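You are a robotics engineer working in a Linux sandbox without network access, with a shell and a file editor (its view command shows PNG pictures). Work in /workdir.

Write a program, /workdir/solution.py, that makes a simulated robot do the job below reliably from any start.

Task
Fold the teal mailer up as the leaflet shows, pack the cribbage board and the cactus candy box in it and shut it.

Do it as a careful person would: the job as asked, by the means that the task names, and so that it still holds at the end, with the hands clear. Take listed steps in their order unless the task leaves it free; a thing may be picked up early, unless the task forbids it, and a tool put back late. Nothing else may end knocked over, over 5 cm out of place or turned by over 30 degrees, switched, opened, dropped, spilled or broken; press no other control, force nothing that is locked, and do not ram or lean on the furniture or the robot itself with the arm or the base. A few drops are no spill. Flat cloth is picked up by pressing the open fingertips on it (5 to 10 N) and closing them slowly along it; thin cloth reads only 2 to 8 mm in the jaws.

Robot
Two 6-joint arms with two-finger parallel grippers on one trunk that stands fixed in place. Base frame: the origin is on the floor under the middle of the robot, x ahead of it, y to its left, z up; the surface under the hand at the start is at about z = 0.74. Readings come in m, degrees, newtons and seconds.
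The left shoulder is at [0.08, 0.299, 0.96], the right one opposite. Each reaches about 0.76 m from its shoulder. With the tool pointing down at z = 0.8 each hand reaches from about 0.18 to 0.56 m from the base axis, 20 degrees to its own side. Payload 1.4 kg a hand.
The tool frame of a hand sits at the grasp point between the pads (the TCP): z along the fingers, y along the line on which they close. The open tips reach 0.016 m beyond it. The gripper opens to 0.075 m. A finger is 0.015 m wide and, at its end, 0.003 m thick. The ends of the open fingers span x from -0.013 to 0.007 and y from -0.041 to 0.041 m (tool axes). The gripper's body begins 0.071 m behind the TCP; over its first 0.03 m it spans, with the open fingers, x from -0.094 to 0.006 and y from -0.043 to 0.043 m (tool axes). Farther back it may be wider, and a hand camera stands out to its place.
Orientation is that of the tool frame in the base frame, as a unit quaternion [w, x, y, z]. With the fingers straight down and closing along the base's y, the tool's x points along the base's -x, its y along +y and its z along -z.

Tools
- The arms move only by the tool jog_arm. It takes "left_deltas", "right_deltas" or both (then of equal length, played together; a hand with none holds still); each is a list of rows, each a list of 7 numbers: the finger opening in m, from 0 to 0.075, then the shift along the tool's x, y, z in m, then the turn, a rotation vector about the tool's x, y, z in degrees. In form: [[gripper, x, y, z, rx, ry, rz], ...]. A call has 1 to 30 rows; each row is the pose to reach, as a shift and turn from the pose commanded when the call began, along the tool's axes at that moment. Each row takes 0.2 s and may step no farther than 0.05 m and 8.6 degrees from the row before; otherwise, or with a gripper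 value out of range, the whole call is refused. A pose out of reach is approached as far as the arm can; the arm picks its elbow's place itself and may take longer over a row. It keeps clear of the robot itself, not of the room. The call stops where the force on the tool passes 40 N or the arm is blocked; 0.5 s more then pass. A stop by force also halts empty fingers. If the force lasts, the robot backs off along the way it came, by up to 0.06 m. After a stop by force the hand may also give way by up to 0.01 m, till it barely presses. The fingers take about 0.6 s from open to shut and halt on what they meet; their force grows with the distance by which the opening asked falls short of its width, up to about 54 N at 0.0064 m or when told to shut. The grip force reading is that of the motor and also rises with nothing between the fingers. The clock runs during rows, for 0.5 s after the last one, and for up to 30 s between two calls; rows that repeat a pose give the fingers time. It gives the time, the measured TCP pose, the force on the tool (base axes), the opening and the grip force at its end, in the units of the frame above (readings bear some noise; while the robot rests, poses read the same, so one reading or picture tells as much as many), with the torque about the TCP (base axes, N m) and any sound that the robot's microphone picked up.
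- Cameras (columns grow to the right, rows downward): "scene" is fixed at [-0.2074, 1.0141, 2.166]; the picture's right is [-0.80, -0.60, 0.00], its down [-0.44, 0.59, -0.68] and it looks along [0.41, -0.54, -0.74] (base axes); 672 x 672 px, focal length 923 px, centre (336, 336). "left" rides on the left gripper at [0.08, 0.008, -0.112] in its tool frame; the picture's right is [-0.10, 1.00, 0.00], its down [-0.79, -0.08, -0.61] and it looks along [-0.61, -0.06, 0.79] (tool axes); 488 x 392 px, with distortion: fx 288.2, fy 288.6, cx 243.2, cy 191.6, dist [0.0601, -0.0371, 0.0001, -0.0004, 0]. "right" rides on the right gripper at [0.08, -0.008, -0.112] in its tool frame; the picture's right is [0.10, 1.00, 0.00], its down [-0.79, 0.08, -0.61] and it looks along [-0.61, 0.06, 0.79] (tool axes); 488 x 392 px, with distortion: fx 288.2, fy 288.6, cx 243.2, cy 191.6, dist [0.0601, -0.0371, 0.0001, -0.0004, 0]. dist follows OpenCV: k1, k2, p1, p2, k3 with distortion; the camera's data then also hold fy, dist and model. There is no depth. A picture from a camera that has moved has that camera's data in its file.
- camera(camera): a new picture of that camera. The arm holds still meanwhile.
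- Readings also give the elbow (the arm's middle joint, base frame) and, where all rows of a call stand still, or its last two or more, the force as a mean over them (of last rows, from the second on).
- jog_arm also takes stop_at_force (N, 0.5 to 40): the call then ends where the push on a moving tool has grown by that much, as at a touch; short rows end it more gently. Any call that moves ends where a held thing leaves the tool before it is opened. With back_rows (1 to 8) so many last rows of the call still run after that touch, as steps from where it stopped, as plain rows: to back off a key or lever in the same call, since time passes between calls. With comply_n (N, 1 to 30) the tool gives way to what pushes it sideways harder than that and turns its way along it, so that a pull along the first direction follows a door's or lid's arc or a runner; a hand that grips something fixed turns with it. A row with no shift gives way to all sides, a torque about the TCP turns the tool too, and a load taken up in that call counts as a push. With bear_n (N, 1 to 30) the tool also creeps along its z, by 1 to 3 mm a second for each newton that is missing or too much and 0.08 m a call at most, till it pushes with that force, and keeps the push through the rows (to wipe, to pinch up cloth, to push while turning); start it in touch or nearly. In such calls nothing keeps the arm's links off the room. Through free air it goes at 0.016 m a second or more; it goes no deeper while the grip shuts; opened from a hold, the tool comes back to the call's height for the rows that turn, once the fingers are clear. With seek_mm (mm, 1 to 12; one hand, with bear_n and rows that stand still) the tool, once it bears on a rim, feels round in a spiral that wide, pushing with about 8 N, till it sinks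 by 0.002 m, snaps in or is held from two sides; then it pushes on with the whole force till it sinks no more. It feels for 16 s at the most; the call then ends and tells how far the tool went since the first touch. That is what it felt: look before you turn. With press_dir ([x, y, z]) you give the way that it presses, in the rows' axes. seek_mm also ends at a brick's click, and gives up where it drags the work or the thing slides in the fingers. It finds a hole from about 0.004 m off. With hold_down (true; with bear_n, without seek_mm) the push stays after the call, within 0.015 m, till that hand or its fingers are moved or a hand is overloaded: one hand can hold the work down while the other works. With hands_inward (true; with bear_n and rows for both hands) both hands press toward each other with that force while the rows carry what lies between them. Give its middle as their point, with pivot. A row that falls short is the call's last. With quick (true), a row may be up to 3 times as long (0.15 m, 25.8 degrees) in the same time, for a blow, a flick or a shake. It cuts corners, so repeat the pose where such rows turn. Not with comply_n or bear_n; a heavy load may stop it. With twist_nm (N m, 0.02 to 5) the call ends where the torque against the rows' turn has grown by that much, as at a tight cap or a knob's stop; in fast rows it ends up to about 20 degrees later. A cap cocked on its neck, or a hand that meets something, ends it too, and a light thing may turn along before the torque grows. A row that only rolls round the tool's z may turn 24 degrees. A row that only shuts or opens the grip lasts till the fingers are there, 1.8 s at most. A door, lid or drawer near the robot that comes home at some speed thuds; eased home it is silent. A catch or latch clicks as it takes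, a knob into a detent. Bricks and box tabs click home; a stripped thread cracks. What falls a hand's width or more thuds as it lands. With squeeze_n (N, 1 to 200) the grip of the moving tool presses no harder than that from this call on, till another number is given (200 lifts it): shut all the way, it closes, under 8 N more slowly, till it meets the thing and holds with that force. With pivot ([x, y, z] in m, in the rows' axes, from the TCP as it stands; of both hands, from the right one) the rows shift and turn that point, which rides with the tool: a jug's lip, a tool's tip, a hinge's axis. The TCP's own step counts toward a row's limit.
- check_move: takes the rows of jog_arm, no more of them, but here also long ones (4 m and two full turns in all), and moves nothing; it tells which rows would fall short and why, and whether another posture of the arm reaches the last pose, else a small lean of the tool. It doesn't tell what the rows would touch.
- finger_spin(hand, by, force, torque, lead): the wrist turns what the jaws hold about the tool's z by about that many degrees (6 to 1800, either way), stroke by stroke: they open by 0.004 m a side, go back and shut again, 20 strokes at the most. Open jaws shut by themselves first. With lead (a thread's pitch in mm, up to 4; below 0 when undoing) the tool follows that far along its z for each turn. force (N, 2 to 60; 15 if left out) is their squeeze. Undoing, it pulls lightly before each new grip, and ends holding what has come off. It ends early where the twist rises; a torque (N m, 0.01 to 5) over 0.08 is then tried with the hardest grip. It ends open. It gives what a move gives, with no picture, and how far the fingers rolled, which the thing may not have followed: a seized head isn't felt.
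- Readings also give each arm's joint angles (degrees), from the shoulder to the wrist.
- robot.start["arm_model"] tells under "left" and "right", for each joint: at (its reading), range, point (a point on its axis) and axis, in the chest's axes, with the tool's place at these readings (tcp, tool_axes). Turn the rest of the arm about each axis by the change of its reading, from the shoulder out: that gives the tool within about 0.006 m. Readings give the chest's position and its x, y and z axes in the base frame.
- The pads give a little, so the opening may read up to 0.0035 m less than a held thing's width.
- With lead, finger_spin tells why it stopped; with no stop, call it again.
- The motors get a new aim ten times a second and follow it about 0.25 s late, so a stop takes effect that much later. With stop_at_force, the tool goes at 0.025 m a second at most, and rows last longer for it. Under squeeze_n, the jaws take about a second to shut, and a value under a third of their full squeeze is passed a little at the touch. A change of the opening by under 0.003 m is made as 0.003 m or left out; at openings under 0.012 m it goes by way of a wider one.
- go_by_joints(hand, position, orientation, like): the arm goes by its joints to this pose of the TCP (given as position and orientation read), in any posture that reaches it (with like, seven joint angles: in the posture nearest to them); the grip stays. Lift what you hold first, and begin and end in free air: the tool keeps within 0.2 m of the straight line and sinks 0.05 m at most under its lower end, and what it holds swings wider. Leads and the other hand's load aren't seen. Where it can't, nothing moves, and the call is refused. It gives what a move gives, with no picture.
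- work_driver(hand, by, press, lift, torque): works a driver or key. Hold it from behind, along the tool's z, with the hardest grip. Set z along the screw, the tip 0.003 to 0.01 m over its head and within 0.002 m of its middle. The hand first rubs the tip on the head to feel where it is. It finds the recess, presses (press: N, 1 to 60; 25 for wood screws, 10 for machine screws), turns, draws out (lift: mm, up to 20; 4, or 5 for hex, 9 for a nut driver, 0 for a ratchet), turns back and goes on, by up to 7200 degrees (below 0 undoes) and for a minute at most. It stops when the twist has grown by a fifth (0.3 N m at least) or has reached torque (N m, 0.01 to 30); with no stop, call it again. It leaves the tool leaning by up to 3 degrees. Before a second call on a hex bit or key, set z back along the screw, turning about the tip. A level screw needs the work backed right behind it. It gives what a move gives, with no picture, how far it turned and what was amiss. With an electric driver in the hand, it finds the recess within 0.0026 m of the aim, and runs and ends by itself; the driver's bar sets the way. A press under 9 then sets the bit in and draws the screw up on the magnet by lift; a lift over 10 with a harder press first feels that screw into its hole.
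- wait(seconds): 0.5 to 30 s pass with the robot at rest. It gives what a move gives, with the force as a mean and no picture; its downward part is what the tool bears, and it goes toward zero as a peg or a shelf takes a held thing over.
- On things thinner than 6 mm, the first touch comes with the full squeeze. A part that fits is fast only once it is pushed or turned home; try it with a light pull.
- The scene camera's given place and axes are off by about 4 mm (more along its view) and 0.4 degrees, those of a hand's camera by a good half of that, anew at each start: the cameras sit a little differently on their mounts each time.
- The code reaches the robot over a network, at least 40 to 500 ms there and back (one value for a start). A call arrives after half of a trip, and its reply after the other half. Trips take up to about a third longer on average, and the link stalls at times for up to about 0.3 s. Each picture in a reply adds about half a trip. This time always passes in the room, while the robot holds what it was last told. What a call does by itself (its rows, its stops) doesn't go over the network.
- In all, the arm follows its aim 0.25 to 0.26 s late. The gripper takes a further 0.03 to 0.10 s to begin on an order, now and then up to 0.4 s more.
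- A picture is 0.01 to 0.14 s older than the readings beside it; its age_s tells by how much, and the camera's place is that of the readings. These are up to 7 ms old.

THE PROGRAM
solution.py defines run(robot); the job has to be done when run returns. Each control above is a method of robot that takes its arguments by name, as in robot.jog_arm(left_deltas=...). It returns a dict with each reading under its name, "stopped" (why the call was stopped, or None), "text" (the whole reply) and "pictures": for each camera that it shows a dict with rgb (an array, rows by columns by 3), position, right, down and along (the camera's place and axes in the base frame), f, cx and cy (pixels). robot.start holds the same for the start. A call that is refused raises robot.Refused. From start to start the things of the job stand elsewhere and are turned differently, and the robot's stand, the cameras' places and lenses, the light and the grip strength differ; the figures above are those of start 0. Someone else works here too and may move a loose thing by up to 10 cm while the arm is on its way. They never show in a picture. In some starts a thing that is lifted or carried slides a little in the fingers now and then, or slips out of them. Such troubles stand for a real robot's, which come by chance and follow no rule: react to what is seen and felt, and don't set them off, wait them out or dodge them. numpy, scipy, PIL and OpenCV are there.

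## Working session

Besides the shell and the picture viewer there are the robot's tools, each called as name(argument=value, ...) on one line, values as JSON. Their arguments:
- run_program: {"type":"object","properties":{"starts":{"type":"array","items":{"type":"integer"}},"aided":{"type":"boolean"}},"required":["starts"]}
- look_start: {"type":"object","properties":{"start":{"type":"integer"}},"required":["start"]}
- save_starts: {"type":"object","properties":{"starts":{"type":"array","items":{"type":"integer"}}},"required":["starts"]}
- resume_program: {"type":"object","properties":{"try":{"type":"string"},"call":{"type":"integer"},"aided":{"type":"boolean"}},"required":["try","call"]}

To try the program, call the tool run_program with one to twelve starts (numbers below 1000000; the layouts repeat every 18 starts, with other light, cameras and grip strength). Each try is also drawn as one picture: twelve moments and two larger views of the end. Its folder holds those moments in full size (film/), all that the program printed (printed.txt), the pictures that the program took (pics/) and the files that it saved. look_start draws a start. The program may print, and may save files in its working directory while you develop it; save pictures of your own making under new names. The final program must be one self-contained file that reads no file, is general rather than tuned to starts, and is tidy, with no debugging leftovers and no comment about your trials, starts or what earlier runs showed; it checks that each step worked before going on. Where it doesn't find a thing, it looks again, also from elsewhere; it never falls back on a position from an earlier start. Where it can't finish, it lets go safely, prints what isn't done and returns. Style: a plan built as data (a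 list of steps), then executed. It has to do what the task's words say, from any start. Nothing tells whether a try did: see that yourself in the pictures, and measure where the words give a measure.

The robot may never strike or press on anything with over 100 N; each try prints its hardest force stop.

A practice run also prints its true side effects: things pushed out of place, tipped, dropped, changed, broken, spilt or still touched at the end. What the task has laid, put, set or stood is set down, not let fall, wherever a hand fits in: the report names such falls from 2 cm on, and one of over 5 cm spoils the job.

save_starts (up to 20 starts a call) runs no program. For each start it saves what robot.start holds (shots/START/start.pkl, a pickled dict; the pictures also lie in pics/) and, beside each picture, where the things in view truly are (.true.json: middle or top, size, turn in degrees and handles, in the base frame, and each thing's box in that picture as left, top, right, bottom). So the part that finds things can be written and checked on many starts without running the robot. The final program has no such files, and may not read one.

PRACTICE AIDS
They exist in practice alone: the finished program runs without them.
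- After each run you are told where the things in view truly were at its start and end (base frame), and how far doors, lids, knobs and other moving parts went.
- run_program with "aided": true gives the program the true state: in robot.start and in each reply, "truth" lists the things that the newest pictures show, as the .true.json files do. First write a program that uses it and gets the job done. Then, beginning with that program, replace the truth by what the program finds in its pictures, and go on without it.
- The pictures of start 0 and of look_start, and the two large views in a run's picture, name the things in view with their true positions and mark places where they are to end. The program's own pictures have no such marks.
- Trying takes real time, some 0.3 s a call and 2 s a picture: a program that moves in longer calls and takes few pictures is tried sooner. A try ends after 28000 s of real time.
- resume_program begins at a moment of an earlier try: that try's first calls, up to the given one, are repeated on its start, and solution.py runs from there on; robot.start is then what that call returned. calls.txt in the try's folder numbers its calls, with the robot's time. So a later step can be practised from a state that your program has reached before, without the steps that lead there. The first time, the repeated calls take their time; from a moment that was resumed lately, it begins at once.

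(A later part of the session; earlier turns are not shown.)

run_program(starts=[21,23,29,30,18,19,20,27], aided=true)

```text
start 21: the program ran to its end; ended at 1115 s after 1003 calls; force stops 1, the hardest at 40 N; side effects: none; picture: runs/115_start21/film.png
truly, at the start (base frame, m): teal mailer middle [0.34, 0.192, 0.741], turned -153.0 degrees; cribbage board middle [0.514, 0.361, 0.748], turned -156.0 degrees; teal mailer inside top [0.342, 0.188, 0.743], turned -153.0 degrees; cactus candy box middle [0.28, -0.259, 0.749], turned 154.0 degrees; teal mailer front wall middle [0.303, 0.266, 0.741], turned to 0.0 degrees (shut 90.0, open 0.0); teal mailer left front ear middle [0.399, 0.313, 0.741], turned to -0.0 degrees (shut 90.0, open 0.0); teal mailer right front ear middle [0.207, 0.216, 0.741], turned to -0.0 degrees (shut 90.0, open 0.0); teal mailer left outer wall middle [0.447, 0.246, 0.741], turned to -0.0 degrees (shut 90.0, open 0.0); mailer leaflet middle [0.577, -0.32, 0.873], turned -93.0 degrees; teal mailer left wall top middle [0.478, 0.262, 0.741], turned to -0.0 degrees (shut 90.0, open 0.0); teal mailer right outer wall middle [0.233, 0.138, 0.741], turned to -0.0 degrees (shut 90.0, open 0.0); teal mailer left inner wall middle [0.508, 0.277, 0.741], turned to -0.0 degrees (shut 90.0, open 0.0); teal mailer back wall middle [0.377, 0.118, 0.741], turned to -0.0 degrees (shut 90.0, open 0.0); teal mailer left back ear middle [0.473, 0.168, 0.741], turned to 0.0 degrees (shut 90.0, open 0.0); teal mailer right wall top middle [0.202, 0.122, 0.741], turned to -0.0 degrees (shut 90.0, open 0.0); teal mailer right back ear middle [0.281, 0.071, 0.741], turned to 0.0 degrees (shut 90.0, open 0.0)
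truly, at the end (base frame, m): teal mailer left wall top middle [0.36, 0.138, 0.805], turned to 89.2 degrees (shut 90.0, open 0.0); teal mailer left outer wall middle [0.36, 0.141, 0.773], turned to 89.6 degrees (shut 90.0, open 0.0); teal mailer left lid wing middle [0.362, 0.13, 0.779], turned to 89.1 degrees (shut 90.0, open 0.0); teal mailer left inner wall middle [0.36, 0.134, 0.774], turned to 90.1 degrees (shut 90.0, open 0.0); teal mailer lid middle [0.358, 0.053, 0.802], turned to 91.4 degrees (shut 90.0, open 0.0); teal mailer front wall middle [0.305, 0.055, 0.773], turned to 89.2 degrees (shut 90.0, open 0.0); teal mailer tuck flap middle [0.308, 0.055, 0.772], turned to 88.2 degrees (shut 90.0, open 0.0); mailer leaflet middle [0.585, -0.316, 0.873], turned -93.0 degrees; teal mailer right wall top middle [0.354, -0.032, 0.804], turned to 91.6 degrees (shut 90.0, open 0.0); teal mailer right outer wall middle [0.354, -0.036, 0.773], turned to 89.6 degrees (shut 90.0, open 0.0); teal mailer back wall middle [0.408, 0.051, 0.773], turned to 91.2 degrees (shut 90.0, open 0.0); teal mailer right inner wall middle [0.354, -0.028, 0.774], turned to 87.7 degrees (shut 90.0, open 0.0); teal mailer right lid wing middle [0.356, -0.024, 0.779], turned to 89.6 degrees (shut 90.0, open 0.0)
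truly, parts that move: teal mailer front wall turns from 90 (shut) to 0 (open) degrees: 0 at the start, -0.1 to 138.7 on the way, 89.2 at the end; teal mailer left front ear turns from 90 (shut) to 0 (open) degrees: -0 at the start, -5.4 to 156 on the way, 89.4 at the end; teal mailer right front ear turns from 90 (shut) to 0 (open) degrees: -0 at the start, -5.4 to 157.4 on the way, 89.4 at the end; teal mailer left outer wall turns from 90 (shut) to 0 (open) degrees: -0 at the start, -0 to 90.4 on the way, 89.6 at the end; teal mailer left wall top turns from 90 (shut) to 0 (open) degrees: -0 at the start, -0.1 to 99.3 on the way, 89.2 at the end; teal mailer right outer wall turns from 90 (shut) to 0 (open) degrees: -0 at the start, -0.9 to 90.4 on the way, 89.6 at the end; teal mailer left inner wall turns from 90 (shut) to 0 (open) degrees: -0 at the start, -0 to 99.1 on the way, 90.1 at the end; teal mailer back wall turns from 90 (shut) to 0 (open) degrees: -0 at the start, -0.1 to 137.2 on the way, 91.2 at the end
DONE
box[366 57 -92] err[9 4 0] fr=89 ba=93 li=91 fl=86(88) lfe=90 lbe=90 lo=90 lt=87 li=91 lw=90 rfe=90 rbe=90 ro=90 rt=86(92) ri=91(88) rw=88

start 23: the program ran to its end; ended at 1205 s after 1072 calls; force stops 1, the hardest at 40 N; side effects: none; picture: runs/115_start23/film.png
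truly, at the start (base frame, m): teal mailer middle [0.484, 0.18, 0.741], turned 169.0 degrees; cribbage board middle [0.334, 0.357, 0.748], turned -169.0 degrees; teal mailer inside top [0.483, 0.176, 0.743], turned 169.0 degrees; cactus candy box middle [0.335, -0.272, 0.749], turned -49.0 degrees; teal mailer right lid wing middle [0.354, 0.038, 0.741], turned to 0.0 degrees (shut 90.0, open 0.0); teal mailer right inner wall middle [0.298, 0.216, 0.741], turned to -0.0 degrees (shut 90.0, open 0.0); teal mailer right wall top middle [0.332, 0.21, 0.741], turned to -0.0 degrees (shut 90.0, open 0.0); teal mailer right outer wall middle [0.366, 0.203, 0.741], turned to -0.0 degrees (shut 90.0, open 0.0); teal mailer right back ear middle [0.362, 0.121, 0.741], turned to 0.0 degrees (shut 90.0, open 0.0); teal mailer right front ear middle [0.394, 0.281, 0.741], turned to -0.0 degrees (shut 90.0, open 0.0); teal mailer tuck flap middle [0.437, -0.058, 0.741], turned to -0.0 degrees (shut 90.0, open 0.0); teal mailer lid middle [0.452, 0.019, 0.741], turned to -0.0 degrees (shut 90.0, open 0.0); teal mailer back wall middle [0.468, 0.098, 0.741], turned to -0.0 degrees (shut 90.0, open 0.0); teal mailer front wall middle [0.499, 0.261, 0.741], turned to 0.0 degrees (shut 90.0, open 0.0); teal mailer left lid wing middle [0.55, 0.0, 0.741], turned to 0.0 degrees (shut 90.0, open 0.0); teal mailer left back ear middle [0.574, 0.08, 0.741], turned to 0.0 degrees (shut 90.0, open 0.0)
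truly, at the end (base frame, m): teal mailer left wall top middle [0.357, 0.131, 0.805], turned to 89.6 degrees (shut 90.0, open 0.0); teal mailer left outer wall middle [0.357, 0.135, 0.773], turned to 89.6 degrees (shut 90.0, open 0.0); teal mailer left lid wing middle [0.359, 0.123, 0.779], turned to 89.6 degrees (shut 90.0, open 0.0); teal mailer lid middle [0.357, 0.046, 0.802], turned to 91.3 degrees (shut 90.0, open 0.0); teal mailer front wall middle [0.304, 0.047, 0.773], turned to 89.2 degrees (shut 90.0, open 0.0); teal mailer tuck flap middle [0.307, 0.047, 0.772], turned to 88.3 degrees (shut 90.0, open 0.0); teal mailer right wall top middle [0.355, -0.039, 0.804], turned to 93.0 degrees (shut 90.0, open 0.0); mailer leaflet middle [0.586, -0.374, 0.873], turned -78.0 degrees; teal mailer right outer wall middle [0.355, -0.042, 0.773], turned to 89.6 degrees (shut 90.0, open 0.0); teal mailer right inner wall middle [0.355, -0.035, 0.773], turned to 86.3 degrees (shut 90.0, open 0.0); teal mailer right lid wing middle [0.357, -0.03, 0.779], turned to 91.7 degrees (shut 90.0, open 0.0); teal mailer back wall middle [0.407, 0.046, 0.773], turned to 91.2 degrees (shut 90.0, open 0.0)
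truly, parts that move: teal mailer right lid wing turns from 90 (shut) to 0 (open) degrees: 0 at the start, -0.3 to 154.7 on the way, 91.7 at the end; teal mailer right inner wall turns from 90 (shut) to 0 (open) degrees: -0 at the start, -0.1 to 103 on the way, 86.3 at the end; teal mailer right wall top turns from 90 (shut) to 0 (open) degrees: -0 at the start, -0.3 to 94.6 on the way, 93 at the end; teal mailer right outer wall turns from 90 (shut) to 0 (open) degrees: -0 at the start, -0.1 to 90.4 on the way, 89.6 at the end; teal mailer right back ear turns from 90 (shut) to 0 (open) degrees: 0 at the start, -6.7 to 151.3 on the way, 89.5 at the end; teal mailer right front ear turns from 90 (shut) to 0 (open) degrees: -0 at the start, -4.8 to 153.4 on the way, 89.4 at the end; teal mailer tuck flap turns from 90 (shut) to 0 (open) degrees: -0 at the start, -0 to 132.3 on the way, 88.3 at the end; teal mailer lid turns from 90 (shut) to 0 (open) degrees: -0 at the start, -4.3 to 91.5 on the way, 91.3 at the end
DONE
box[360 50 -91] err[4 4 -0] fr=89 ba=93 li=91 fl=88 lfe=90 lbe=90 lo=90 lt=87 li=91 lw=90 rfe=90 rbe=90 ro=90 rt=87(93) ri=91(86) rw=91

start 29: the program ran to its end; ended at 1089 s after 1012 calls; force stops 0; side effects: none; picture: runs/115_start29/film.png
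truly, at the start (base frame, m): teal mailer middle [0.408, 0.015, 0.741], turned -99.0 degrees; cribbage board middle [0.529, 0.264, 0.748], turned 51.0 degrees; teal mailer inside top [0.412, 0.014, 0.743], turned -99.0 degrees; cactus candy box middle [0.23, -0.162, 0.749], turned 91.0 degrees; teal mailer right front ear middle [0.31, -0.079, 0.741], turned to -0.0 degrees (shut 90.0, open 0.0); teal mailer right wall top middle [0.383, -0.138, 0.741], turned to -0.0 degrees (shut 90.0, open 0.0); teal mailer right outer wall middle [0.389, -0.104, 0.741], turned to -0.0 degrees (shut 90.0, open 0.0); teal mailer right inner wall middle [0.378, -0.172, 0.741], turned to -0.0 degrees (shut 90.0, open 0.0); teal mailer front wall middle [0.326, 0.028, 0.741], turned to 0.0 degrees (shut 90.0, open 0.0); teal mailer right back ear middle [0.471, -0.104, 0.741], turned to 0.0 degrees (shut 90.0, open 0.0); teal mailer left front ear middle [0.344, 0.134, 0.741], turned to -0.0 degrees (shut 90.0, open 0.0); teal mailer back wall middle [0.49, 0.002, 0.741], turned to -0.0 degrees (shut 90.0, open 0.0); teal mailer left outer wall middle [0.427, 0.133, 0.741], turned to -0.0 degrees (shut 90.0, open 0.0); teal mailer right lid wing middle [0.554, -0.11, 0.741], turned to 0.0 degrees (shut 90.0, open 0.0); teal mailer left wall top middle [0.432, 0.168, 0.741], turned to -0.0 degrees (shut 90.0, open 0.0); teal mailer left inner wall middle [0.438, 0.201, 0.741], turned to -0.0 degrees (shut 90.0, open 0.0)
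truly, at the end (base frame, m): teal mailer left wall top middle [0.356, 0.129, 0.804], turned to 93.5 degrees (shut 90.0, open 0.0); teal mailer left outer wall middle [0.356, 0.132, 0.773], turned to 89.6 degrees (shut 90.0, open 0.0); teal mailer left lid wing middle [0.358, 0.121, 0.779], turned to 90.9 degrees (shut 90.0, open 0.0); teal mailer left inner wall middle [0.356, 0.125, 0.773], turned to 85.8 degrees (shut 90.0, open 0.0); teal mailer lid middle [0.357, 0.044, 0.802], turned to 91.3 degrees (shut 90.0, open 0.0); teal mailer front wall middle [0.304, 0.044, 0.773], turned to 89.2 degrees (shut 90.0, open 0.0); teal mailer tuck flap middle [0.307, 0.044, 0.772], turned to 88.3 degrees (shut 90.0, open 0.0); teal mailer right wall top middle [0.356, -0.041, 0.805], turned to 87.6 degrees (shut 90.0, open 0.0); teal mailer right outer wall middle [0.356, -0.045, 0.773], turned to 89.6 degrees (shut 90.0, open 0.0); teal mailer right inner wall middle [0.356, -0.038, 0.774], turned to 91.8 degrees (shut 90.0, open 0.0); teal mailer back wall middle [0.407, 0.044, 0.773], turned to 91.2 degrees (shut 90.0, open 0.0); teal mailer right lid wing middle [0.358, -0.033, 0.779], turned to 90.8 degrees (shut 90.0, open 0.0); mailer leaflet middle [0.589, -0.425, 0.873], turned -90.0 degrees
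truly, parts that move: teal mailer right front ear turns from 90 (shut) to 0 (open) degrees: -0 at the start, -6 to 155.6 on the way, 89.5 at the end; teal mailer right wall top turns from 90 (shut) to 0 (open) degrees: -0 at the start, -0 to 90.9 on the way, 87.6 at the end; teal mailer right outer wall turns from 90 (shut) to 0 (open) degrees: -0 at the start, -0.4 to 90.4 on the way, 89.6 at the end; teal mailer right inner wall turns from 90 (shut) to 0 (open) degrees: -0 at the start, -0.1 to 110.8 on the way, 91.8 at the end; teal mailer front wall turns from 90 (shut) to 0 (open) degrees: 0 at the start, 0 to 139 on the way, 89.2 at the end; teal mailer right back ear turns from 90 (shut) to 0 (open) degrees: 0 at the start, -5.7 to 145.5 on the way, 89.5 at the end; teal mailer left front ear turns from 90 (shut) to 0 (open) degrees: -0 at the start, -6 to 154.7 on the way, 89.4 at the end; teal mailer back wall turns from 90 (shut) to 0 (open) degrees: -0 at the start, -0.1 to 138.5 on the way, 91.2 at the end
DONE
box[360 52 -90] err[4 8 0] fr=89 ba=93 li=91 fl=86 lfe=90 lbe=90 lo=89 lt=86(94) li=91(86) lw=89 rfe=90 rbe=90 ro=90 rt=86 ri=91 rw=91

start 30: the program ran to its end; ended at 1073 s after 913 calls; force stops 0; side effects: none; picture: runs/115_start30/film.png
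truly, at the start (base frame, m): teal mailer middle [0.39, 0.114, 0.741], turned -82.0 degrees; cribbage board middle [0.516, 0.422, 0.748], turned -146.0 degrees; teal mailer inside top [0.394, 0.115, 0.743], turned -82.0 degrees; cactus candy box middle [0.325, -0.238, 0.749], turned 148.0 degrees; teal mailer right front ear middle [0.324, -0.003, 0.741], turned to -0.0 degrees (shut 90.0, open 0.0); teal mailer right outer wall middle [0.406, -0.005, 0.741], turned to -0.0 degrees (shut 90.0, open 0.0); teal mailer right wall top middle [0.411, -0.039, 0.741], turned to -0.0 degrees (shut 90.0, open 0.0); teal mailer front wall middle [0.308, 0.103, 0.741], turned to 0.0 degrees (shut 90.0, open 0.0); teal mailer right inner wall middle [0.415, -0.073, 0.741], turned to -0.0 degrees (shut 90.0, open 0.0); teal mailer right back ear middle [0.485, 0.018, 0.741], turned to 0.0 degrees (shut 90.0, open 0.0); teal mailer left front ear middle [0.295, 0.21, 0.741], turned to -0.0 degrees (shut 90.0, open 0.0); teal mailer back wall middle [0.473, 0.125, 0.741], turned to -0.0 degrees (shut 90.0, open 0.0); teal mailer left outer wall middle [0.375, 0.233, 0.741], turned to -0.0 degrees (shut 90.0, open 0.0); teal mailer left inner wall middle [0.366, 0.301, 0.741], turned to -0.0 degrees (shut 90.0, open 0.0); teal mailer right lid wing middle [0.566, 0.036, 0.741], turned to 0.0 degrees (shut 90.0, open 0.0); teal mailer left wall top middle [0.37, 0.268, 0.741], turned to -0.0 degrees (shut 90.0, open 0.0)
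truly, at the end (base frame, m): teal mailer left wall top middle [0.37, 0.132, 0.805], turned to 89.7 degrees (shut 90.0, open 0.0); teal mailer left outer wall middle [0.371, 0.135, 0.773], turned to 89.6 degrees (shut 90.0, open 0.0); teal mailer left inner wall middle [0.37, 0.128, 0.774], turned to 89.6 degrees (shut 90.0, open 0.0); teal mailer left lid wing middle [0.372, 0.124, 0.779], turned to 90.4 degrees (shut 90.0, open 0.0); teal mailer lid middle [0.368, 0.047, 0.802], turned to 91.4 degrees (shut 90.0, open 0.0); teal mailer front wall middle [0.316, 0.049, 0.773], turned to 89.2 degrees (shut 90.0, open 0.0); teal mailer tuck flap middle [0.319, 0.049, 0.772], turned to 88.2 degrees (shut 90.0, open 0.0); teal mailer right wall top middle [0.365, -0.038, 0.805], turned to 88.8 degrees (shut 90.0, open 0.0); teal mailer right outer wall middle [0.364, -0.042, 0.773], turned to 89.6 degrees (shut 90.0, open 0.0); teal mailer back wall middle [0.418, 0.045, 0.773], turned to 91.2 degrees (shut 90.0, open 0.0); teal mailer right inner wall middle [0.365, -0.034, 0.774], turned to 90.5 degrees (shut 90.0, open 0.0); teal mailer right lid wing middle [0.366, -0.03, 0.779], turned to 90.8 degrees (shut 90.0, open 0.0); mailer leaflet middle [0.62, -0.321, 0.873], turned -91.0 degrees
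truly, parts that move: teal mailer right front ear turns from 90 (shut) to 0 (open) degrees: -0 at the start, -5.3 to 154.5 on the way, 89.4 at the end; teal mailer right outer wall turns from 90 (shut) to 0 (open) degrees: -0 at the start, -0.2 to 90.4 on the way, 89.6 at the end; teal mailer right wall top turns from 90 (shut) to 0 (open) degrees: -0 at the start, -0.1 to 91.8 on the way, 88.8 at the end; teal mailer front wall turns from 90 (shut) to 0 (open) degrees: 0 at the start, 0 to 138.6 on the way, 89.2 at the end; teal mailer right inner wall turns from 90 (shut) to 0 (open) degrees: -0 at the start, -0.1 to 109.9 on the way, 90.5 at the end; teal mailer right back ear turns from 90 (shut) to 0 (open) degrees: 0 at the start, -5.9 to 151.1 on the way, 89.4 at the end; teal mailer left front ear turns from 90 (shut) to 0 (open) degrees: -0 at the start, -5.3 to 154.6 on the way, 89.4 at the end; teal mailer back wall turns from 90 (shut) to 0 (open) degrees: -0 at the start, -0.2 to 138.6 on the way, 91.2 at the end
DONE
box[366 55 -92] err[-2 8 0] fr=89 ba=93 li=91 fl=86 lfe=90 lbe=90 lo=90 lt=87(90) li=91 lw=85(90) rfe=90 rbe=90 ro=90 rt=86(89) ri=91 rw=88(91)

start 18: the program ran to its end; ended at 1317 s after 962 calls; force stops 0; side effects: none; picture: runs/115_start18/film.png
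truly, at the start (base frame, m): teal mailer middle [0.438, 0.17, 0.741], turned -80.0 degrees; cribbage board middle [0.697, 0.409, 0.748], turned -89.0 degrees; teal mailer inside top [0.442, 0.171, 0.743], turned -80.0 degrees; cactus candy box middle [0.48, -0.247, 0.749], turned 151.0 degrees; teal mailer left inner wall middle [0.404, 0.356, 0.741], turned to -0.0 degrees (shut 90.0, open 0.0); teal mailer left wall top middle [0.411, 0.322, 0.741], turned to -0.0 degrees (shut 90.0, open 0.0); teal mailer left front ear middle [0.339, 0.261, 0.741], turned to -0.0 degrees (shut 90.0, open 0.0); mailer leaflet middle [0.739, -0.325, 0.873], turned -90.0 degrees; teal mailer left outer wall middle [0.417, 0.288, 0.741], turned to -0.0 degrees (shut 90.0, open 0.0)
truly, at the end (base frame, m): teal mailer left wall top middle [0.372, 0.125, 0.805], turned to 89.9 degrees (shut 90.0, open 0.0); teal mailer left outer wall middle [0.372, 0.128, 0.773], turned to 89.6 degrees (shut 90.0, open 0.0); teal mailer left lid wing middle [0.373, 0.117, 0.779], turned to 89.1 degrees (shut 90.0, open 0.0); teal mailer left inner wall middle [0.372, 0.121, 0.774], turned to 89.4 degrees (shut 90.0, open 0.0); teal mailer lid middle [0.371, 0.039, 0.802], turned to 91.4 degrees (shut 90.0, open 0.0); teal mailer front wall middle [0.319, 0.04, 0.773], turned to 89.2 degrees (shut 90.0, open 0.0); teal mailer tuck flap middle [0.322, 0.04, 0.772], turned to 88.2 degrees (shut 90.0, open 0.0); teal mailer right wall top middle [0.369, -0.046, 0.805], turned to 88.8 degrees (shut 90.0, open 0.0); teal mailer right outer wall middle [0.369, -0.049, 0.773], turned to 89.6 degrees (shut 90.0, open 0.0); teal mailer right inner wall middle [0.369, -0.042, 0.774], turned to 90.5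 degrees (shut 90.0, open 0.0); teal mailer right lid wing middle [0.371, -0.038, 0.779], turned to 90.2 degrees (shut 90.0, open 0.0); teal mailer back wall middle [0.421, 0.039, 0.773], turned to 91.2 degrees (shut 90.0, open 0.0)
truly, parts that move: teal mailer left inner wall turns from 90 (shut) to 0 (open) degrees: -0 at the start, -0 to 109.9 on the way, 89.4 at the end; teal mailer left wall top turns from 90 (shut) to 0 (open) degrees: -0 at the start, -0.2 to 99.3 on the way, 89.9 at the end; teal mailer left front ear turns from 90 (shut) to 0 (open) degrees: -0 at the start, -5.5 to 152.9 on the way, 89.4 at the end; teal mailer left outer wall turns from 90 (shut) to 0 (open) degrees: -0 at the start, -0 to 90.4 on the way, 89.6 at the end; teal mailer front wall turns from 90 (shut) to 0 (open) degrees: 0 at the start, 0 to 138.7 on the way, 89.2 at the end; teal mailer left back ear turns from 90 (shut) to 0 (open) degrees: 0 at the start, -7.7 to 147.1 on the way, 89.5 at the end; teal mailer back wall turns from 90 (shut) to 0 (open) degrees: -0 at the start, -0 to 137.8 on the way, 91.2 at the end; teal mailer left lid wing turns from 90 (shut) to 0 (open) degrees: 0 at the start, 0 to 150.5 on the way, 89.1 at the end
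DONE
box[369 50 -91] err[-1 11 -0] fr=89 ba=93 li=91 fl=86 lfe=90 lbe=90 lo=90 lt=87(90) li=91 lw=89 rfe=90 rbe=90 ro=90 rt=86(89) ri=91 rw=90

start 19: the program ran to its end; ended at 1287 s after 1186 calls; force stops 0; side effects: none; picture: runs/115_start19/film.png
truly, at the start (base frame, m): teal mailer middle [0.398, -0.004, 0.741], turned -119.0 degrees; cribbage board middle [0.611, 0.167, 0.748], turned 176.0 degrees; teal mailer inside top [0.401, -0.006, 0.743], turned -119.0 degrees; cactus candy box middle [0.41, -0.442, 0.749], turned 29.0 degrees; teal mailer right inner wall middle [0.306, -0.17, 0.741], turned to -0.0 degrees (shut 90.0, open 0.0); teal mailer right wall top middle [0.323, -0.14, 0.741], turned to -0.0 degrees (shut 90.0, open 0.0); teal mailer right back ear middle [0.417, -0.138, 0.741], turned to 0.0 degrees (shut 90.0, open 0.0); teal mailer right outer wall middle [0.34, -0.109, 0.741], turned to -0.0 degrees (shut 90.0, open 0.0); teal mailer right lid wing middle [0.493, -0.172, 0.741], turned to 0.0 degrees (shut 90.0, open 0.0); teal mailer right front ear middle [0.274, -0.059, 0.741], turned to -0.0 degrees (shut 90.0, open 0.0); teal mailer back wall middle [0.471, -0.045, 0.741], turned to -0.0 degrees (shut 90.0, open 0.0); teal mailer lid middle [0.542, -0.084, 0.741], turned to -0.0 degrees (shut 90.0, open 0.0); teal mailer tuck flap middle [0.61, -0.122, 0.741], turned to -0.0 degrees (shut 90.0, open 0.0); teal mailer front wall middle [0.325, 0.036, 0.741], turned to 0.0 degrees (shut 90.0, open 0.0); teal mailer left back ear middle [0.521, 0.05, 0.741], turned to 0.0 degrees (shut 90.0, open 0.0); teal mailer left lid wing middle [0.59, 0.003, 0.741], turned to 0.0 degrees (shut 90.0, open 0.0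)
truly, at the end (base frame, m): teal mailer left wall top middle [0.363, 0.127, 0.804], turned to 90.8 degrees (shut 90.0, open 0.0); teal mailer left outer wall middle [0.363, 0.13, 0.773], turned to 89.6 degrees (shut 90.0, open 0.0); teal mailer left lid wing middle [0.364, 0.118, 0.779], turned to 89.9 degrees (shut 90.0, open 0.0); teal mailer left inner wall middle [0.363, 0.123, 0.774], turned to 88.6 degrees (shut 90.0, open 0.0); teal mailer lid middle [0.361, 0.041, 0.802], turned to 91.4 degrees (shut 90.0, open 0.0); teal mailer front wall middle [0.309, 0.042, 0.773], turned to 89.2 degrees (shut 90.0, open 0.0); teal mailer tuck flap middle [0.312, 0.042, 0.772], turned to 88.2 degrees (shut 90.0, open 0.0); teal mailer right wall top middle [0.36, -0.044, 0.804], turned to 91.5 degrees (shut 90.0, open 0.0); teal mailer right outer wall middle [0.36, -0.047, 0.773], turned to 89.6 degrees (shut 90.0, open 0.0); teal mailer right inner wall middle [0.36, -0.04, 0.774], turned to 87.8 degrees (shut 90.0, open 0.0); teal mailer right lid wing middle [0.361, -0.035, 0.779], turned to 91.2 degrees (shut 90.0, open 0.0); teal mailer back wall middle [0.412, 0.041, 0.773], turned to 91.2 degrees (shut 90.0, open 0.0); mailer leaflet middle [0.694, -0.424, 0.873], turned -83.0 degrees
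truly, parts that move: teal mailer right inner wall turns from 90 (shut) to 0 (open) degrees: -0 at the start, -0.1 to 111.2 on the way, 87.8 at the end; teal mailer right wall top turns from 90 (shut) to 0 (open) degrees: -0 at the start, -0 to 92.9 on the way, 91.5 at the end; teal mailer right back ear turns from 90 (shut) to 0 (open) degrees: 0 at the start, -4.7 to 147.3 on the way, 89.4 at the end; teal mailer right outer wall turns from 90 (shut) to 0 (open) degrees: -0 at the start, -0.2 to 90.4 on the way, 89.6 at the end; teal mailer right lid wing turns from 90 (shut) to 0 (open) degrees: 0 at the start, -0.4 to 154 on the way, 91.2 at the end; teal mailer right front ear turns from 90 (shut) to 0 (open) degrees: -0 at the start, -6 to 160.2 on the way, 89.4 at the end; teal mailer back wall turns from 90 (shut) to 0 (open) degrees: -0 at the start, -0 to 137.9 on the way, 91.2 at the end; teal mailer lid turns from 90 (shut) to 0 (open) degrees: -0 at the start, -4.1 to 91.5 on the way, 91.4 at the end
DONE
box[362 51 -91] err[1 10 0] fr=90 ba=92 li=91 fl=86(88) lfe=90 lbe=90 lo=89 lt=87(91) li=91 lw=87(90) rfe=90 rbe=90 ro=90 rt=86(92) ri=91(88) rw=88(91)

start 20: the program ran to its end; ended at 1256 s after 1000 calls; force stops 0; side effects: none; picture: runs/115_start20/film.png
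truly, at the start (base frame, m): teal mailer middle [0.257, 0.151, 0.741], turned -120.0 degrees; cribbage board middle [0.412, 0.395, 0.748], turned 127.0 degrees; teal mailer inside top [0.261, 0.149, 0.743], turned -120.0 degrees; cactus candy box middle [0.369, -0.272, 0.749], turned -40.0 degrees; mailer leaflet middle [0.589, -0.275, 0.873], turned -90.0 degrees; teal mailer left front ear middle [0.24, 0.284, 0.741], turned to -0.0 degrees (shut 90.0, open 0.0); teal mailer left inner wall middle [0.351, 0.314, 0.741], turned to -0.0 degrees (shut 90.0, open 0.0); teal mailer left wall top middle [0.335, 0.285, 0.741], turned to -0.0 degrees (shut 90.0, open 0.0); teal mailer left outer wall middle [0.317, 0.254, 0.741], turned to -0.0 degrees (shut 90.0, open 0.0); teal mailer right lid wing middle [0.349, -0.018, 0.741], turned to 0.0 degrees (shut 90.0, open 0.0); teal mailer front wall middle [0.186, 0.192, 0.741], turned to 0.0 degrees (shut 90.0, open 0.0); teal mailer right inner wall middle [0.163, -0.013, 0.741], turned to -0.0 degrees (shut 90.0, open 0.0); teal mailer right back ear middle [0.274, 0.017, 0.741], turned to 0.0 degrees (shut 90.0, open 0.0)
truly, at the end (base frame, m): teal mailer middle [0.361, 0.05, 0.741], turned -90.0 degrees; teal mailer left wall top middle [0.36, 0.135, 0.805], turned to 89.7 degrees (shut 90.0, open 0.0); teal mailer left outer wall middle [0.36, 0.138, 0.773], turned to 89.6 degrees (shut 90.0, open 0.0); teal mailer left lid wing middle [0.362, 0.126, 0.779], turned to 90.6 degrees (shut 90.0, open 0.0); teal mailer lid middle [0.361, 0.05, 0.802], turned to 91.4 degrees (shut 90.0, open 0.0); teal mailer front wall middle [0.309, 0.05, 0.773], turned to 89.2 degrees (shut 90.0, open 0.0); teal mailer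 tuck flap middle [0.312, 0.05, 0.772], turned to 88.2 degrees (shut 90.0, open 0.0); teal mailer right wall top middle [0.361, -0.035, 0.805], turned to 88.9 degrees (shut 90.0, open 0.0); mailer leaflet middle [0.589, -0.275, 0.873], turned -90.0 degrees; teal mailer right outer wall middle [0.361, -0.039, 0.773], turned to 89.6 degrees (shut 90.0, open 0.0); teal mailer right inner wall middle [0.361, -0.032, 0.774], turned to 90.5 degrees (shut 90.0, open 0.0); teal mailer back wall middle [0.411, 0.05, 0.773], turned to 91.2 degrees (shut 90.0, open 0.0); teal mailer right lid wing middle [0.362, -0.027, 0.779], turned to 90.1 degrees (shut 90.0, open 0.0)
truly, parts that move: teal mailer left front ear turns from 90 (shut) to 0 (open) degrees: -0 at the start, -6.1 to 159.1 on the way, 89.5 at the end; teal mailer left inner wall turns from 90 (shut) to 0 (open) degrees: -0 at the start, -0 to 109.7 on the way, 89.4 at the end; teal mailer left wall top turns from 90 (shut) to 0 (open) degrees: -0 at the start, -0.2 to 99.1 on the way, 89.7 at the end; teal mailer left outer wall turns from 90 (shut) to 0 (open) degrees: -0 at the start, -0 to 90.4 on the way, 89.6 at the end; teal mailer right lid wing turns from 90 (shut) to 0 (open) degrees: 0 at the start, -0.5 to 151.8 on the way, 90.1 at the end; teal mailer front wall turns from 90 (shut) to 0 (open) degrees: 0 at the start, 0 to 139.1 on the way, 89.2 at the end; teal mailer right inner wall turns from 90 (shut) to 0 (open) degrees: -0 at the start, -0.1 to 110 on the way, 90.5 at the end; teal mailer right back ear turns from 90 (shut) to 0 (open) degrees: 0 at the start, -5.8 to 145.1 on the way, 89.4 at the end
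DONE
box[359 50 -90] err[-2 -0 0] fr=89 ba=93 li=90 fl=86 lfe=90 lbe=90 lo=89 lt=87(90) li=91 lw=91 rfe=90 rbe=90 ro=90 rt=85(89) ri=91 rw=89

start 27: the program ran to its end; ended at 1205 s after 1004 calls; force stops 0; side effects: none; picture: runs/115_start27/film.png
truly, at the start (base frame, m): teal mailer middle [0.457, -0.052, 0.742], turned -71.0 degrees; cribbage board middle [0.681, 0.124, 0.748], turned -23.0 degrees; teal mailer inside top [0.46, -0.051, 0.743], turned -71.0 degrees; cactus candy box middle [0.466, -0.387, 0.749], turned 4.0 degrees; teal mailer right front ear middle [0.416, -0.18, 0.742], turned to -0.0 degrees (shut 90.0, open 0.0); teal mailer front wall middle [0.379, -0.079, 0.742], turned to 0.0 degrees (shut 90.0, open 0.0); teal mailer right outer wall middle [0.497, -0.165, 0.742], turned to -0.0 degrees (shut 90.0, open 0.0); teal mailer right wall top middle [0.508, -0.198, 0.742], turned to -0.0 degrees (shut 90.0, open 0.0); teal mailer right inner wall middle [0.519, -0.23, 0.742], turned to -0.0 degrees (shut 90.0, open 0.0); teal mailer left front ear middle [0.344, 0.022, 0.742], turned to -0.0 degrees (shut 90.0, open 0.0); teal mailer right back ear middle [0.569, -0.126, 0.741], turned to 0.0 degrees (shut 90.0, open 0.0); teal mailer back wall middle [0.535, -0.024, 0.741], turned to 0.0 degrees (shut 90.0, open 0.0); teal mailer left outer wall middle [0.417, 0.061, 0.742], turned to -0.0 degrees (shut 90.0, open 0.0); teal mailer left wall top middle [0.405, 0.094, 0.742], turned to 0.0 degrees (shut 90.0, open 0.0); teal mailer left inner wall middle [0.394, 0.126, 0.742], turned to 0.0 degrees (shut 90.0, open 0.0); teal mailer left back ear middle [0.498, 0.077, 0.741], turned to 0.0 degrees (shut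 90.0, open 0.0)
truly, at the end (base frame, m): teal mailer left wall top middle [0.372, 0.134, 0.804], turned to 91.3 degrees (shut 90.0, open 0.0); teal mailer left outer wall middle [0.373, 0.137, 0.773], turned to 89.6 degrees (shut 90.0, open 0.0); teal mailer left inner wall middle [0.372, 0.13, 0.774], turned to 88.0 degrees (shut 90.0, open 0.0); teal mailer left lid wing middle [0.374, 0.125, 0.779], turned to 91.0 degrees (shut 90.0, open 0.0); teal mailer lid middle [0.37, 0.048, 0.802], turned to 91.4 degrees (shut 90.0, open 0.0); teal mailer front wall middle [0.318, 0.05, 0.773], turned to 89.2 degrees (shut 90.0, open 0.0); teal mailer tuck flap middle [0.321, 0.05, 0.772], turned to 88.1 degrees (shut 90.0, open 0.0); teal mailer right wall top middle [0.367, -0.037, 0.805], turned to 88.2 degrees (shut 90.0, open 0.0); teal mailer right outer wall middle [0.367, -0.04, 0.773], turned to 89.6 degrees (shut 90.0, open 0.0); teal mailer right inner wall middle [0.367, -0.033, 0.774], turned to 91.1 degrees (shut 90.0, open 0.0); teal mailer right lid wing middle [0.369, -0.028, 0.779], turned to 91.0 degrees (shut 90.0, open 0.0); teal mailer back wall middle [0.421, 0.047, 0.773], turned to 91.2 degrees (shut 90.0, open 0.0); mailer leaflet middle [0.668, -0.452, 0.873], turned -90.0 degrees
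truly, parts that move: teal mailer right front ear turns from 90 (shut) to 0 (open) degrees: -0 at the start, -5 to 155.6 on the way, 89.4 at the end; teal mailer front wall turns from 90 (shut) to 0 (open) degrees: 0 at the start, 0 to 138.4 on the way, 89.2 at the end; teal mailer right outer wall turns from 90 (shut) to 0 (open) degrees: -0 at the start, -0.1 to 90.4 on the way, 89.6 at the end; teal mailer right wall top turns from 90 (shut) to 0 (open) degrees: -0 at the start, -0.1 to 89.6 on the way, 88.2 at the end; teal mailer right inner wall turns from 90 (shut) to 0 (open) degrees: -0 at the start, -0.1 to 111.1 on the way, 91.1 at the end; teal mailer left front ear turns from 90 (shut) to 0 (open) degrees: -0 at the start, -5 to 154.2 on the way, 89.4 at the end; teal mailer right back ear turns from 90 (shut) to 0 (open) degrees: 0 at the start, -4.6 to 149 on the way, 89.5 at the end; teal mailer back wall turns from 90 (shut) to 0 (open) degrees: 0 at the start, -0.2 to 137.8 on the way, 91.2 at the end
DONE
box[367 50 -92] err[-3 2 0] fr=89 ba=92 li=91 fl=88 lfe=90 lbe=90 lo=89 lt=87(91) li=91(88) lw=92 rfe=90 rbe=90 ro=90 rt=86(88) ri=91 rw=89
```

```bash
cd /workdir; ./sm 115
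```

```text
115_start18 t=1317 real=1028 cpu=155 fmai0 pcba17 +33 sbip55 +76 lfw95 +130 +152 +174 +196 rfw218 mfwsu240 rbw265 mbwsu306 fRbe331 fRfe368 rRsw394 b450 +473 pRt514 <click523> fLbe530 fLfe579 rLsw605 b638 +661 b683 pLt704 <click727> pcb734 +767 fLw798 fRw833 btf882 sl922 E962
115_start19 t=1287 real=1053 cpu=189 fmai0 +42 pcba59 sbip81 +104 lfw123 +158 +185 +207 +231 sbip253 rfw274 mfwsu304 rbw329 mbwsu370 fRbe395 fRfe432 rRsw458 b514 fRbe537 rRsw586 pRt650 rRsw670 pRt711 <click720> fLbe727 fLfe776 rLsw802 b835 pLt860 wLtiis894 pLt930 <click953> pcb960 +991 fLw1022 fRw1057 btf1106 sl1146 E1186
115_start20 t=1256 real=958 cpu=135 fmai0 pcba17 sbip39 +62 lfw81 +116 +138 +160 rfw182 mfwsu204 rbw229 mbwsu270 fRbe295 fRfe332 rRsw358 pRt433 wRtiis453 rRsw480 pRt521 <click530> fLbe537 fLfe586 rLsw612 pLt668 wLtiis702 pLt738 <click761> pcb768 +801 fLw832 fRw867 btf916 sl956 E1000
115_start21 t=1115 real=873 cpu=126 fmai0 pcba17 +39 sbip61 b86 +86 +105 [!117 a move was stopped: stopped in row 8 (left hand): the force on the too] +136 lfw155 +190 +212 +236 +260 +284 rfw306 mfwsu330 rbw355 mbwsu396 fRbe423 fRfe460 rRsw486 +563 pRt604 <click613> fLbe620 fLfe669 rLsw695 <click730> pLt747 pcb775 +806 fLw837 fRw872 btf921 sl961 E1003
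115_start23 t=1205 real=938 cpu=154 fmai0 pcba17 [!33 the cribbage board is not in the hand] +48 sbip70 +93 +112 b131 +131 [!143 a move was stopped: stopped in row 12 (left hand): the force on the to] +162 lfw181 sbip216 lfw237 +272 +294 +316 rfw338 mfwsu360 rbw385 mbwsu426 fRbe451 fRfe488 rRsw514 b572 pRt595 <click604> fLbe611 fLfe660 rLsw686 b719 pLt744 wLtiis778 pLt814 <click837> pcb844 +875 fLw906 fRw941 btf990 sl1030 E1072
115_start27 t=1205 real=915 cpu=150 fmai0 b3 b17 +42 pcba59 [!64 the left hand cannot reach] +79 sbip101 lfw124 +159 +181 +203 +225 rfw247 mfwsu269 rbw294 mbwsu335 fRbe360 fRfe397 rRsw423 +500 pRt541 <click550> fLbe557 fLfe606 rLsw632 pLt688 <click711> pcb718 +752 [!765 a move was stopped: stopped in row 14 (right hand): the held thing lef] [r!776 the candy box is not in the hand] pcba787 pcb809 fLw840 fRw875 btf924 sl964 E1004
115_start29 t=1089 real=834 cpu=127 fmai0 pcba17 +39 [!43 the arm would meet the robot's body] +62 [!66 the arm would meet the robot's body] +81 [!85 the arm would meet the robot's body] +100 sbip122 +145 lfw164 sbip199 lfw220 +255 +277 +299 rfw321 mfwsu343 rbw368 mbwsu409 fRbe434 fRfe471 rRsw497 +574 pRt615 <click624> fLbe631 fLfe680 rLsw706 <click748> pLt758 pcb786 +817 fLw848 fRw883 btf932 sl972 E1012
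115_start30 t=1073 real=862 cpu=133 fmai0 pcba17 sbip39 lfw62 +97 +119 +143 rfw165 mfwsu187 rbw212 mbwsu253 fRbe278 fRfe315 rRsw341 b397 pRt420 wRtiis440 rRsw467 pRt508 <click517> fLbe524 fLfe573 rLsw599 b632 pLt657 <click678> pcb687 +718 fLw749 fRw784 btf833 sl873 E913
```

```bash
cd /workdir && for d in runs/115_start*; do echo "## $d"; grep -E "^== (roll|work|press)|roll_side|rock_side" $d/log.txt | grep -B2 -A0 -E "rock_side" | grep -vE "^--" | sed -E 's/:[0-9]+ \|/ |/; s/ (lfe|lbe|rfe|rbe)=[0-9]+//g; s/ M\[[^]]*\]//; s/\|[lr]\[[^]]*\] //' | awk '{printf "%s", ($0 ~ /roll_side/ && prev !~ /roll_side/ ? "\n" : " ;"); s=$0; sub(/^ *[0-9]+ r[a-z_]+ /,"",s); sub(/F\[[^]]*\] /,"",s); printf "%s", s; prev=$0} END{print ""}' | cut -c1-260; done
```

```text
## runs/115_start18

e[4 0 1] g18.3/8 rt=75 ri=94 ;e[3 0 1] g11.8/4 rt=69 ri=108 ;e[4 0 1] g11.8/3  ;e[3 0 4] g11.5/2  ;e[-3 -0 2] g25.7/1 ri=94 ;e[-4 -3 -1] g25.7/0 ro=52 rt=52 ri=63
e[1 -2 -3] g17.4/1 rt=74 ri=98 ;e[1 -2 -2] g11.8/2 rt=70 ri=108 ;e[2 -2 -2] g9.3/6 ri=111 ;e[2 2 4] g9.3/4 rt=73 ri=107 ;e[0 2 3] g26.4/0  ;e[-5 -1 2] g26.4/0 
e[0 0 0] g18.3/0 lt=70 li=109 ;e[1 -1 0] g13.3/0  ;e[0 -2 0] g8.7/35  ;e[1 -2 7] g8.7/36  ;e[0 -1 8] g25.7/1 li=99 ;e[0 1 0] g25.7/0 lo=52 lt=55 li=62
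e[-0 -4 -3] g17.7/1 lo=89 lt=75 li=97 ;e[0 -3 -2] g11.8/1 lt=70 li=107 ;e[0 -3 -2] g11.8/2  ;e[1 -1 5] g9.3/6 lt=73 ;e[1 -0 3] g26.4/0 lt=76 li=103 ;e[1 3 1] g26.4/0 
## runs/115_start19

e[4 2 1] g18.5/0 rt=70 ri=109 ;e[4 0 -0] g11.2/4  ;e[4 -0 -0] g11.2/3  ;e[3 0 5] g11.2/4  ;e[-4 1 4] g26.3/0 ri=93 ;e[-4 -3 -4] g26.3/0 ro=52 rt=52 ri=63
e[1 -2 -3] g16.8/1 rt=73 ri=100 ;e[0 -2 -2] g11.8/2 rt=70 ri=108 ;e[1 -2 -2] g8.7/33 ri=111 ;e[-1 2 4] g8.7/33  ;e[-2 2 5] g25.5/0  ;e[-2 3 3] g25.5/0 
e[1 -2 -2] g16.8/1 rt=73 ri=100 ;e[1 -2 -1] g11.8/1 rt=70 ri=108 ;e[1 -2 -1] g9.2/6 ri=111 ;e[1 1 5] g9.5/4 rt=74 ri=107 ;e[-1 2 4] g26.3/0  ;e[-4 3 2] g26.3/0 
e[3 0 0] g17.4/7 lt=76 li=94 ;e[1 1 1] g12.3/4 lt=70 li=106 ;e[1 0 1] g12.0/4  ;e[1 -0 8] g9.0/22  ;e[-1 -4 -0] g25.8/0 li=109 ;e[-3 -2 -3] g25.8/0  ;== press the left tab home | call 860 t=900 real=750 cpu=130 chk=88 | box[375 32 -94] err[-0 9 0] fr=89 ba=88 
## runs/115_start20

e[2 3 2] g18.3/0 rt=70 ri=108 ;e[-1 1 0] g13.4/0  ;e[-1 0 0] g11.1/4  ;e[-3 -0 5] g10.6/2  ;e[-2 -0 4] g25.8/0  ;e[1 -2 -3] g25.8/0  ;== press the right tab home | call 433 t=524 real=341 cpu=48 chk=44 | box[362 59 -97] err[2 1 0] fr=81 ba=87 li=2(-0)(90) ro=8
e[-0 -1 -2] g16.9/0 ro=89 rt=74 ri=98 ;e[-0 -1 -1] g13.3/0 rt=69 ri=109 ;e[1 -1 -1] g9.2/4  ;e[-1 1 6] g8.8/27 rt=74 ri=107 ;e[-1 1 2] g25.8/0  ;e[-2 1 -0] g25.8/0 
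e[0 2 2] g16.8/6 lt=74 li=96 ;e[0 -0 0] g12.6/0 lt=70 li=108 ;e[-1 -1 0] g9.9/5  ;e[-1 -0 7] g8.7/30  ;e[-2 0 8] g25.8/0  ;e[2 -1 -3] g25.8/0  ;== press the left tab home | call 668 t=816 real=623 cpu=85 chk=87 | box[376 30 -94] err[-0 -1 -0] fr=89 ba=90 fl=3(
## runs/115_start21

e[-2 3 2] g18.4/7 rt=78 ri=91 ;e[-1 -1 1] g13.9/0 rt=70 ri=108 ;e[-1 -1 0] g11.2/3 ;e[-2 0 5] g11.2/2  ;e[-1 -1 1] g26.4/1 ri=102 ;e[-2 -2 -3] g26.2/0 ro=51 rt=50 ri=64
e[3 -3 -5] g16.8/3 ri=101 ;e[2 -1 -3] g13.1/2 ri=106 ;e[2 -1 -3] g13.1/2  ;e[3 -1 5] g8.7/36  ;e[3 -0 5] g25.7/0 rt=72 ;e[-4 -0 -0] g25.7/0 
e[-1 -2 -1] g18.4/9 lt=75 li=94 ;e[-1 -1 -1] g13.4/0 lt=80 li=99 ;e[-3 -1 -1] g9.4/3  ;e[-2 -1 4] g9.4/3  ;e[1 1 4] g26.4/0  ;e[2 1 1] g26.4/0 
## runs/115_start23

e[3 1 -1] g18.2/1 rt=72 ri=98 ;e[2 -1 -1] g13.4/0 rt=76 ri=103 ;e[3 -1 -1] g9.6/4  ;e[2 -1 6] g9.0/34  ;e[2 -1 -0] g25.9/0  ;e[-4 -1 -3] g25.9/0 
e[1 1 0] g16.6/7 lt=74 li=98 ;e[1 1 -0] g11.2/4 lt=70 li=108 ;e[1 -0 -0] g11.5/2  ;e[2 0 5] g11.5/2  ;e[2 -1 3] g26.2/0  ;e[2 -0 0] g26.2/0  ;== press the left tab home | call 744 t=804 real=620 cpu=99 chk=73 | box[375 32 -93] err[3 3 -0] fr=89 ba=89(90)(90) l
## runs/115_start27

e[-2 1 2] g18.5/1 rt=72 ri=97 ;e[-2 1 2] g14.1/0 ri=108 ;e[-2 1 2] g11.2/2  ;e[-2 3 6] g11.4/2 rt=70 ;e[0 1 1] g26.4/0  ;e[-1 -2 -5] g26.4/0 ro=51 rt=50 ri=63
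e[1 -3 -2] g17.6/0 ro=89 rt=74 ri=98 ;e[1 -1 -2] g11.9/1 rt=70 ri=108 ;e[2 -2 -2] g9.2/6 ri=111 ;e[1 0 5] g9.5/3 rt=74 ri=106 ;e[0 0 2] g26.4/0  ;e[-3 1 -0] g26.4/0 
e[3 -0 -0] g17.6/5 lt=77 li=94 ;e[0 -2 1] g11.2/4 lt=70 li=108 ;e[0 -2 1] g11.2/3  ;e[2 0 3] g8.8/34 lt=77 li=104 ;e[1 -1 1] g25.7/0  ;e[-2 -2 -3] g25.7/0 
## runs/115_start29

e[-5 3 2] g18.9/9 rt=81 ri=87 ;e[-3 3 2] g11.8/5 rt=70 ri=106 ;e[-3 3 2] g11.8/4  ;e[-4 3 6] g11.5/2  ;e[0 -1 -1] g26.3/0  ;e[3 -2 -5] g26.3/0 ro=51 rt=50 ri=64
e[2 -3 -4] g16.6/1 rt=73 ri=100 ;e[1 -3 -2] g11.8/1 rt=70 ri=108 ;e[3 -2 -2] g9.2/6 ri=111 ;e[2 0 4] g9.2/4 rt=73 ri=107 ;e[-1 1 3] g26.3/0  ;e[-3 1 -1] g26.3/0 
e[0 1 1] g18.5/0 lt=70 li=108 ;e[1 -1 -0] g13.3/0  ;e[-0 -2 -0] g9.2/3  ;e[0 -1 6] g9.2/5 lt=80 li=100 ;e[-1 -3 1] g26.3/0  ;e[-1 -3 -5] g26.3/0 
## runs/115_start30

e[0 3 3] g18.3/1 rt=77 ri=93 ;e[-1 0 1] g13.3/0 rt=70 ri=106 ;e[1 -0 1] g9.3/4 ri=110 ;e[0 0 7] g8.7/40  ;e[3 -3 -2] g25.5/0  ;e[-2 -3 -4] g25.5/0  ;== press the right tab home | call 420 t=473 real=330 cpu=50 chk=38 | box[359 58 -96] err[-1 8 0] fr=80 ba=87 l
e[-1 -3 -2] g17.1/1 rt=73 ri=99 ;e[-0 -2 -1] g13.3/0 ro=90 rt=70 ri=109 ;e[1 -2 -1] g9.3/3  ;e[-0 1 5] g9.6/4 lbe=-5 rt=74 ri=106 ;e[0 0 1] g26.4/0  ;e[-1 1 -3] g26.4/0 
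e[1 2 1] g17.7/7 lt=76 li=94 ;e[0 -2 -0] g13.3/0 lt=70 li=109 ;e[-0 -2 -0] g9.3/5  ;e[-0 -2 6] g9.3/5 lt=79 li=101 ;e[-0 -4 0] g26.4/0  ;e[0 -0 -3] g26.4/0 
```

```bash
cd /workdir && for d in runs/111_start*; do echo "## $d"; grep -E "roll_side" $d/log.txt | sed -E 's/:[0-9]+ \|/ |/; s/ (lfe|lbe|rfe|rbe)=[0-9]+//g; s/ M\[[^]]*\]//; s/\|[lr]\[[^]]*\] //' | awk '{n=$1; if (n-prevn>12) {printf "\n"; k=0}; k++; prevn=n; s=$0; sub(/^ *[0-9]+ r[a-z_]+ /,"",s); sub(/F\[[^]]*\] /,"",s); if (k>4) printf "%s ;", s} END{print ""}' | cut -c1-260; done
```

```text
## runs/111_start10

e[-4 4 2] g17.3/6 rt=77 ri=93 ;e[-2 1 1] g12.8/0 rt=70 ri=108 ;e[-2 1 1] g10.2/2  ;e[-2 -0 2] g9.9/1 rt=78 ri=102 ;e[-2 -0 1] g25.9/0  ;e[1 -2 -2] g25.9/0  ;
e[0 0 -1] g18.2/8 lt=76 li=93 ;e[1 -0 0] g12.2/4 lt=70 li=107 ;e[-0 -0 0] g9.3/6 li=110 ;e[0 -1 6] g9.3/8 lt=77 li=103 ;e[-1 -0 7] g26.2/0  ;e[1 -1 -2] g26.2/0  ;
## runs/111_start11

e[2 1 2] g18.5/0 rt=70 ri=109 ;e[2 1 1] g11.5/4  ;e[2 -1 1] g9.5/5  ;e[0 -1 5] g9.5/5 rt=78 ri=103 ;e[1 -1 5] g26.6/0  ;e[-4 -2 -4] g26.6/0  ;
e[0 -1 0] g17.9/1 lt=77 li=94 ;e[-0 -0 0] g11.8/4 lt=70 li=107 ;e[-1 -1 1] g9.0/24  ;e[-0 -3 -1] g12.9/0  ;e[1 -3 -1] g26.3/0  ;e[-3 -3 -2] g26.3/0  ;
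## runs/111_start12

e[-0 3 1] g16.7/7 rt=74 ri=97 ;e[-1 2 1] g11.2/3 rt=69 ri=108 ;e[0 2 1] g9.3/6 ;e[-1 1 7] g8.4/58 rt=75 ri=105 ;e[1 0 3] g25.4/0  ;e[-3 -3 -4] g25.4/0  ;
e[1 5 2] g18.0/4 lt=78 li=92 ;e[1 4 3] g11.8/3 lt=70 li=107 ;e[-0 -2 -0] g10.2/4  ;e[-1 -1 2] g9.6/1 lt=82 li=98 ;e[-0 -1 2] g25.7/0  ;e[2 -1 -2] g25.7/0  ;
## runs/111_start13

e[-0 2 1] g16.4/5 rt=73 ri=98 ;e[2 -1 -1] g12.6/0 rt=77 ri=102 ;e[3 -1 -1] g9.6/2  ;e[1 -2 3] g9.6/2 rt=80 ;e[1 -2 1] g25.6/0 fr=88 ri=99 ;e[-1 -1 -0] g25.6/0  ;
e[0 -2 1] g18.4/0 lt=72 li=101 ;e[-0 -2 1] g12.2/5 lt=70 li=106 ;e[-1 -2 0] g9.2/6 li=110 ;e[0 -2 5] g9.4/6 lt=79 li=101 ;e[-1 -2 1] g26.4/0  ;e[-1 1 -1] g26.4/0  ;
## runs/111_start14

e[2 2 0] g18.4/0 rt=70 ri=109 ;e[2 1 0] g11.2/2  ;e[1 0 -0] g8.6/48  ;e[-3 -3 7] g8.5/48  ;e[-4 -2 1] g26.5/0 rt=73 ri=106 ;e[-1 1 -3] g26.5/0  ;
e[-1 -2 -0] g17.8/0 lt=81 li=99 ;e[0 -2 -0] g13.0/0  ;e[-2 -2 -0] g10.1/1  ;e[-0 -0 4] g9.5/4 lt=85 li=96 ;e[-0 -2 -1] g26.5/0  ;e[-2 -4 -6] g26.5/0  ;
## runs/111_start15

e[-4 3 2] g18.2/8 rt=80 ri=89 ;e[-1 2 1] g13.0/0 rt=70 ri=108 ;e[-0 1 -0] g11.8/4  ;e[-1 -1 3] g9.5/2 rt=79 ri=101 ;e[-0 -2 -1] g25.5/0  ;e[2 -1 -2] g25.5/0  ;
e[0 -2 -1] g18.2/0 lt=70 li=109 ;e[2 -1 1] g13.2/0  ;e[1 -1 1] g9.2/3  ;e[2 -0 5] g9.5/4 lt=81 li=100 ;e[1 -0 6] g26.5/0  ;e[0 1 0] g26.5/0  ;
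## runs/111_start16

e[-2 0 -0] g17.0/5 rt=75 ri=96 ;e[-1 0 -1] g11.5/2 rt=70 ri=108 ;e[1 -0 -1] g8.9/27  ;e[-1 -0 3] g9.6/1 rt=76 ri=104 ;e[-1 0 3] g25.5/0  ;e[1 -1 -2] g25.5/0  ;
e[2 -1 -1] g17.0/7 lt=75 li=96 ;e[0 -1 -1] g11.5/3 lt=70 li=107 ;e[-0 -1 0] g10.0/3  ;e[1 -0 4] g9.6/1 lt=82 li=99 ;e[1 -1 2] g25.5/0  ;e[0 -1 0] g25.5/0  ;
## runs/111_start17

e[-3 3 1] g18.1/1 rt=76 ri=95 ;e[-2 2 1] g11.3/3 rt=70 ri=108 ;e[-0 1 1] g9.0/21 ri=111 ;e[-1 0 4] g12.7/0 rt=73 ri=106 ;e[-1 -0 0] g26.3/0  ;e[1 -2 -5] g26.3/0  ;
e[-0 -2 1] g18.3/0 lt=80 li=99 ;e[1 -1 -0] g13.4/0  ;e[-0 -1 -0] g9.4/4  ;e[1 0 4] g9.4/3 lt=83 ;e[-0 1 4] g26.5/0  ;e[2 -1 -1] g26.5/0  ;
```

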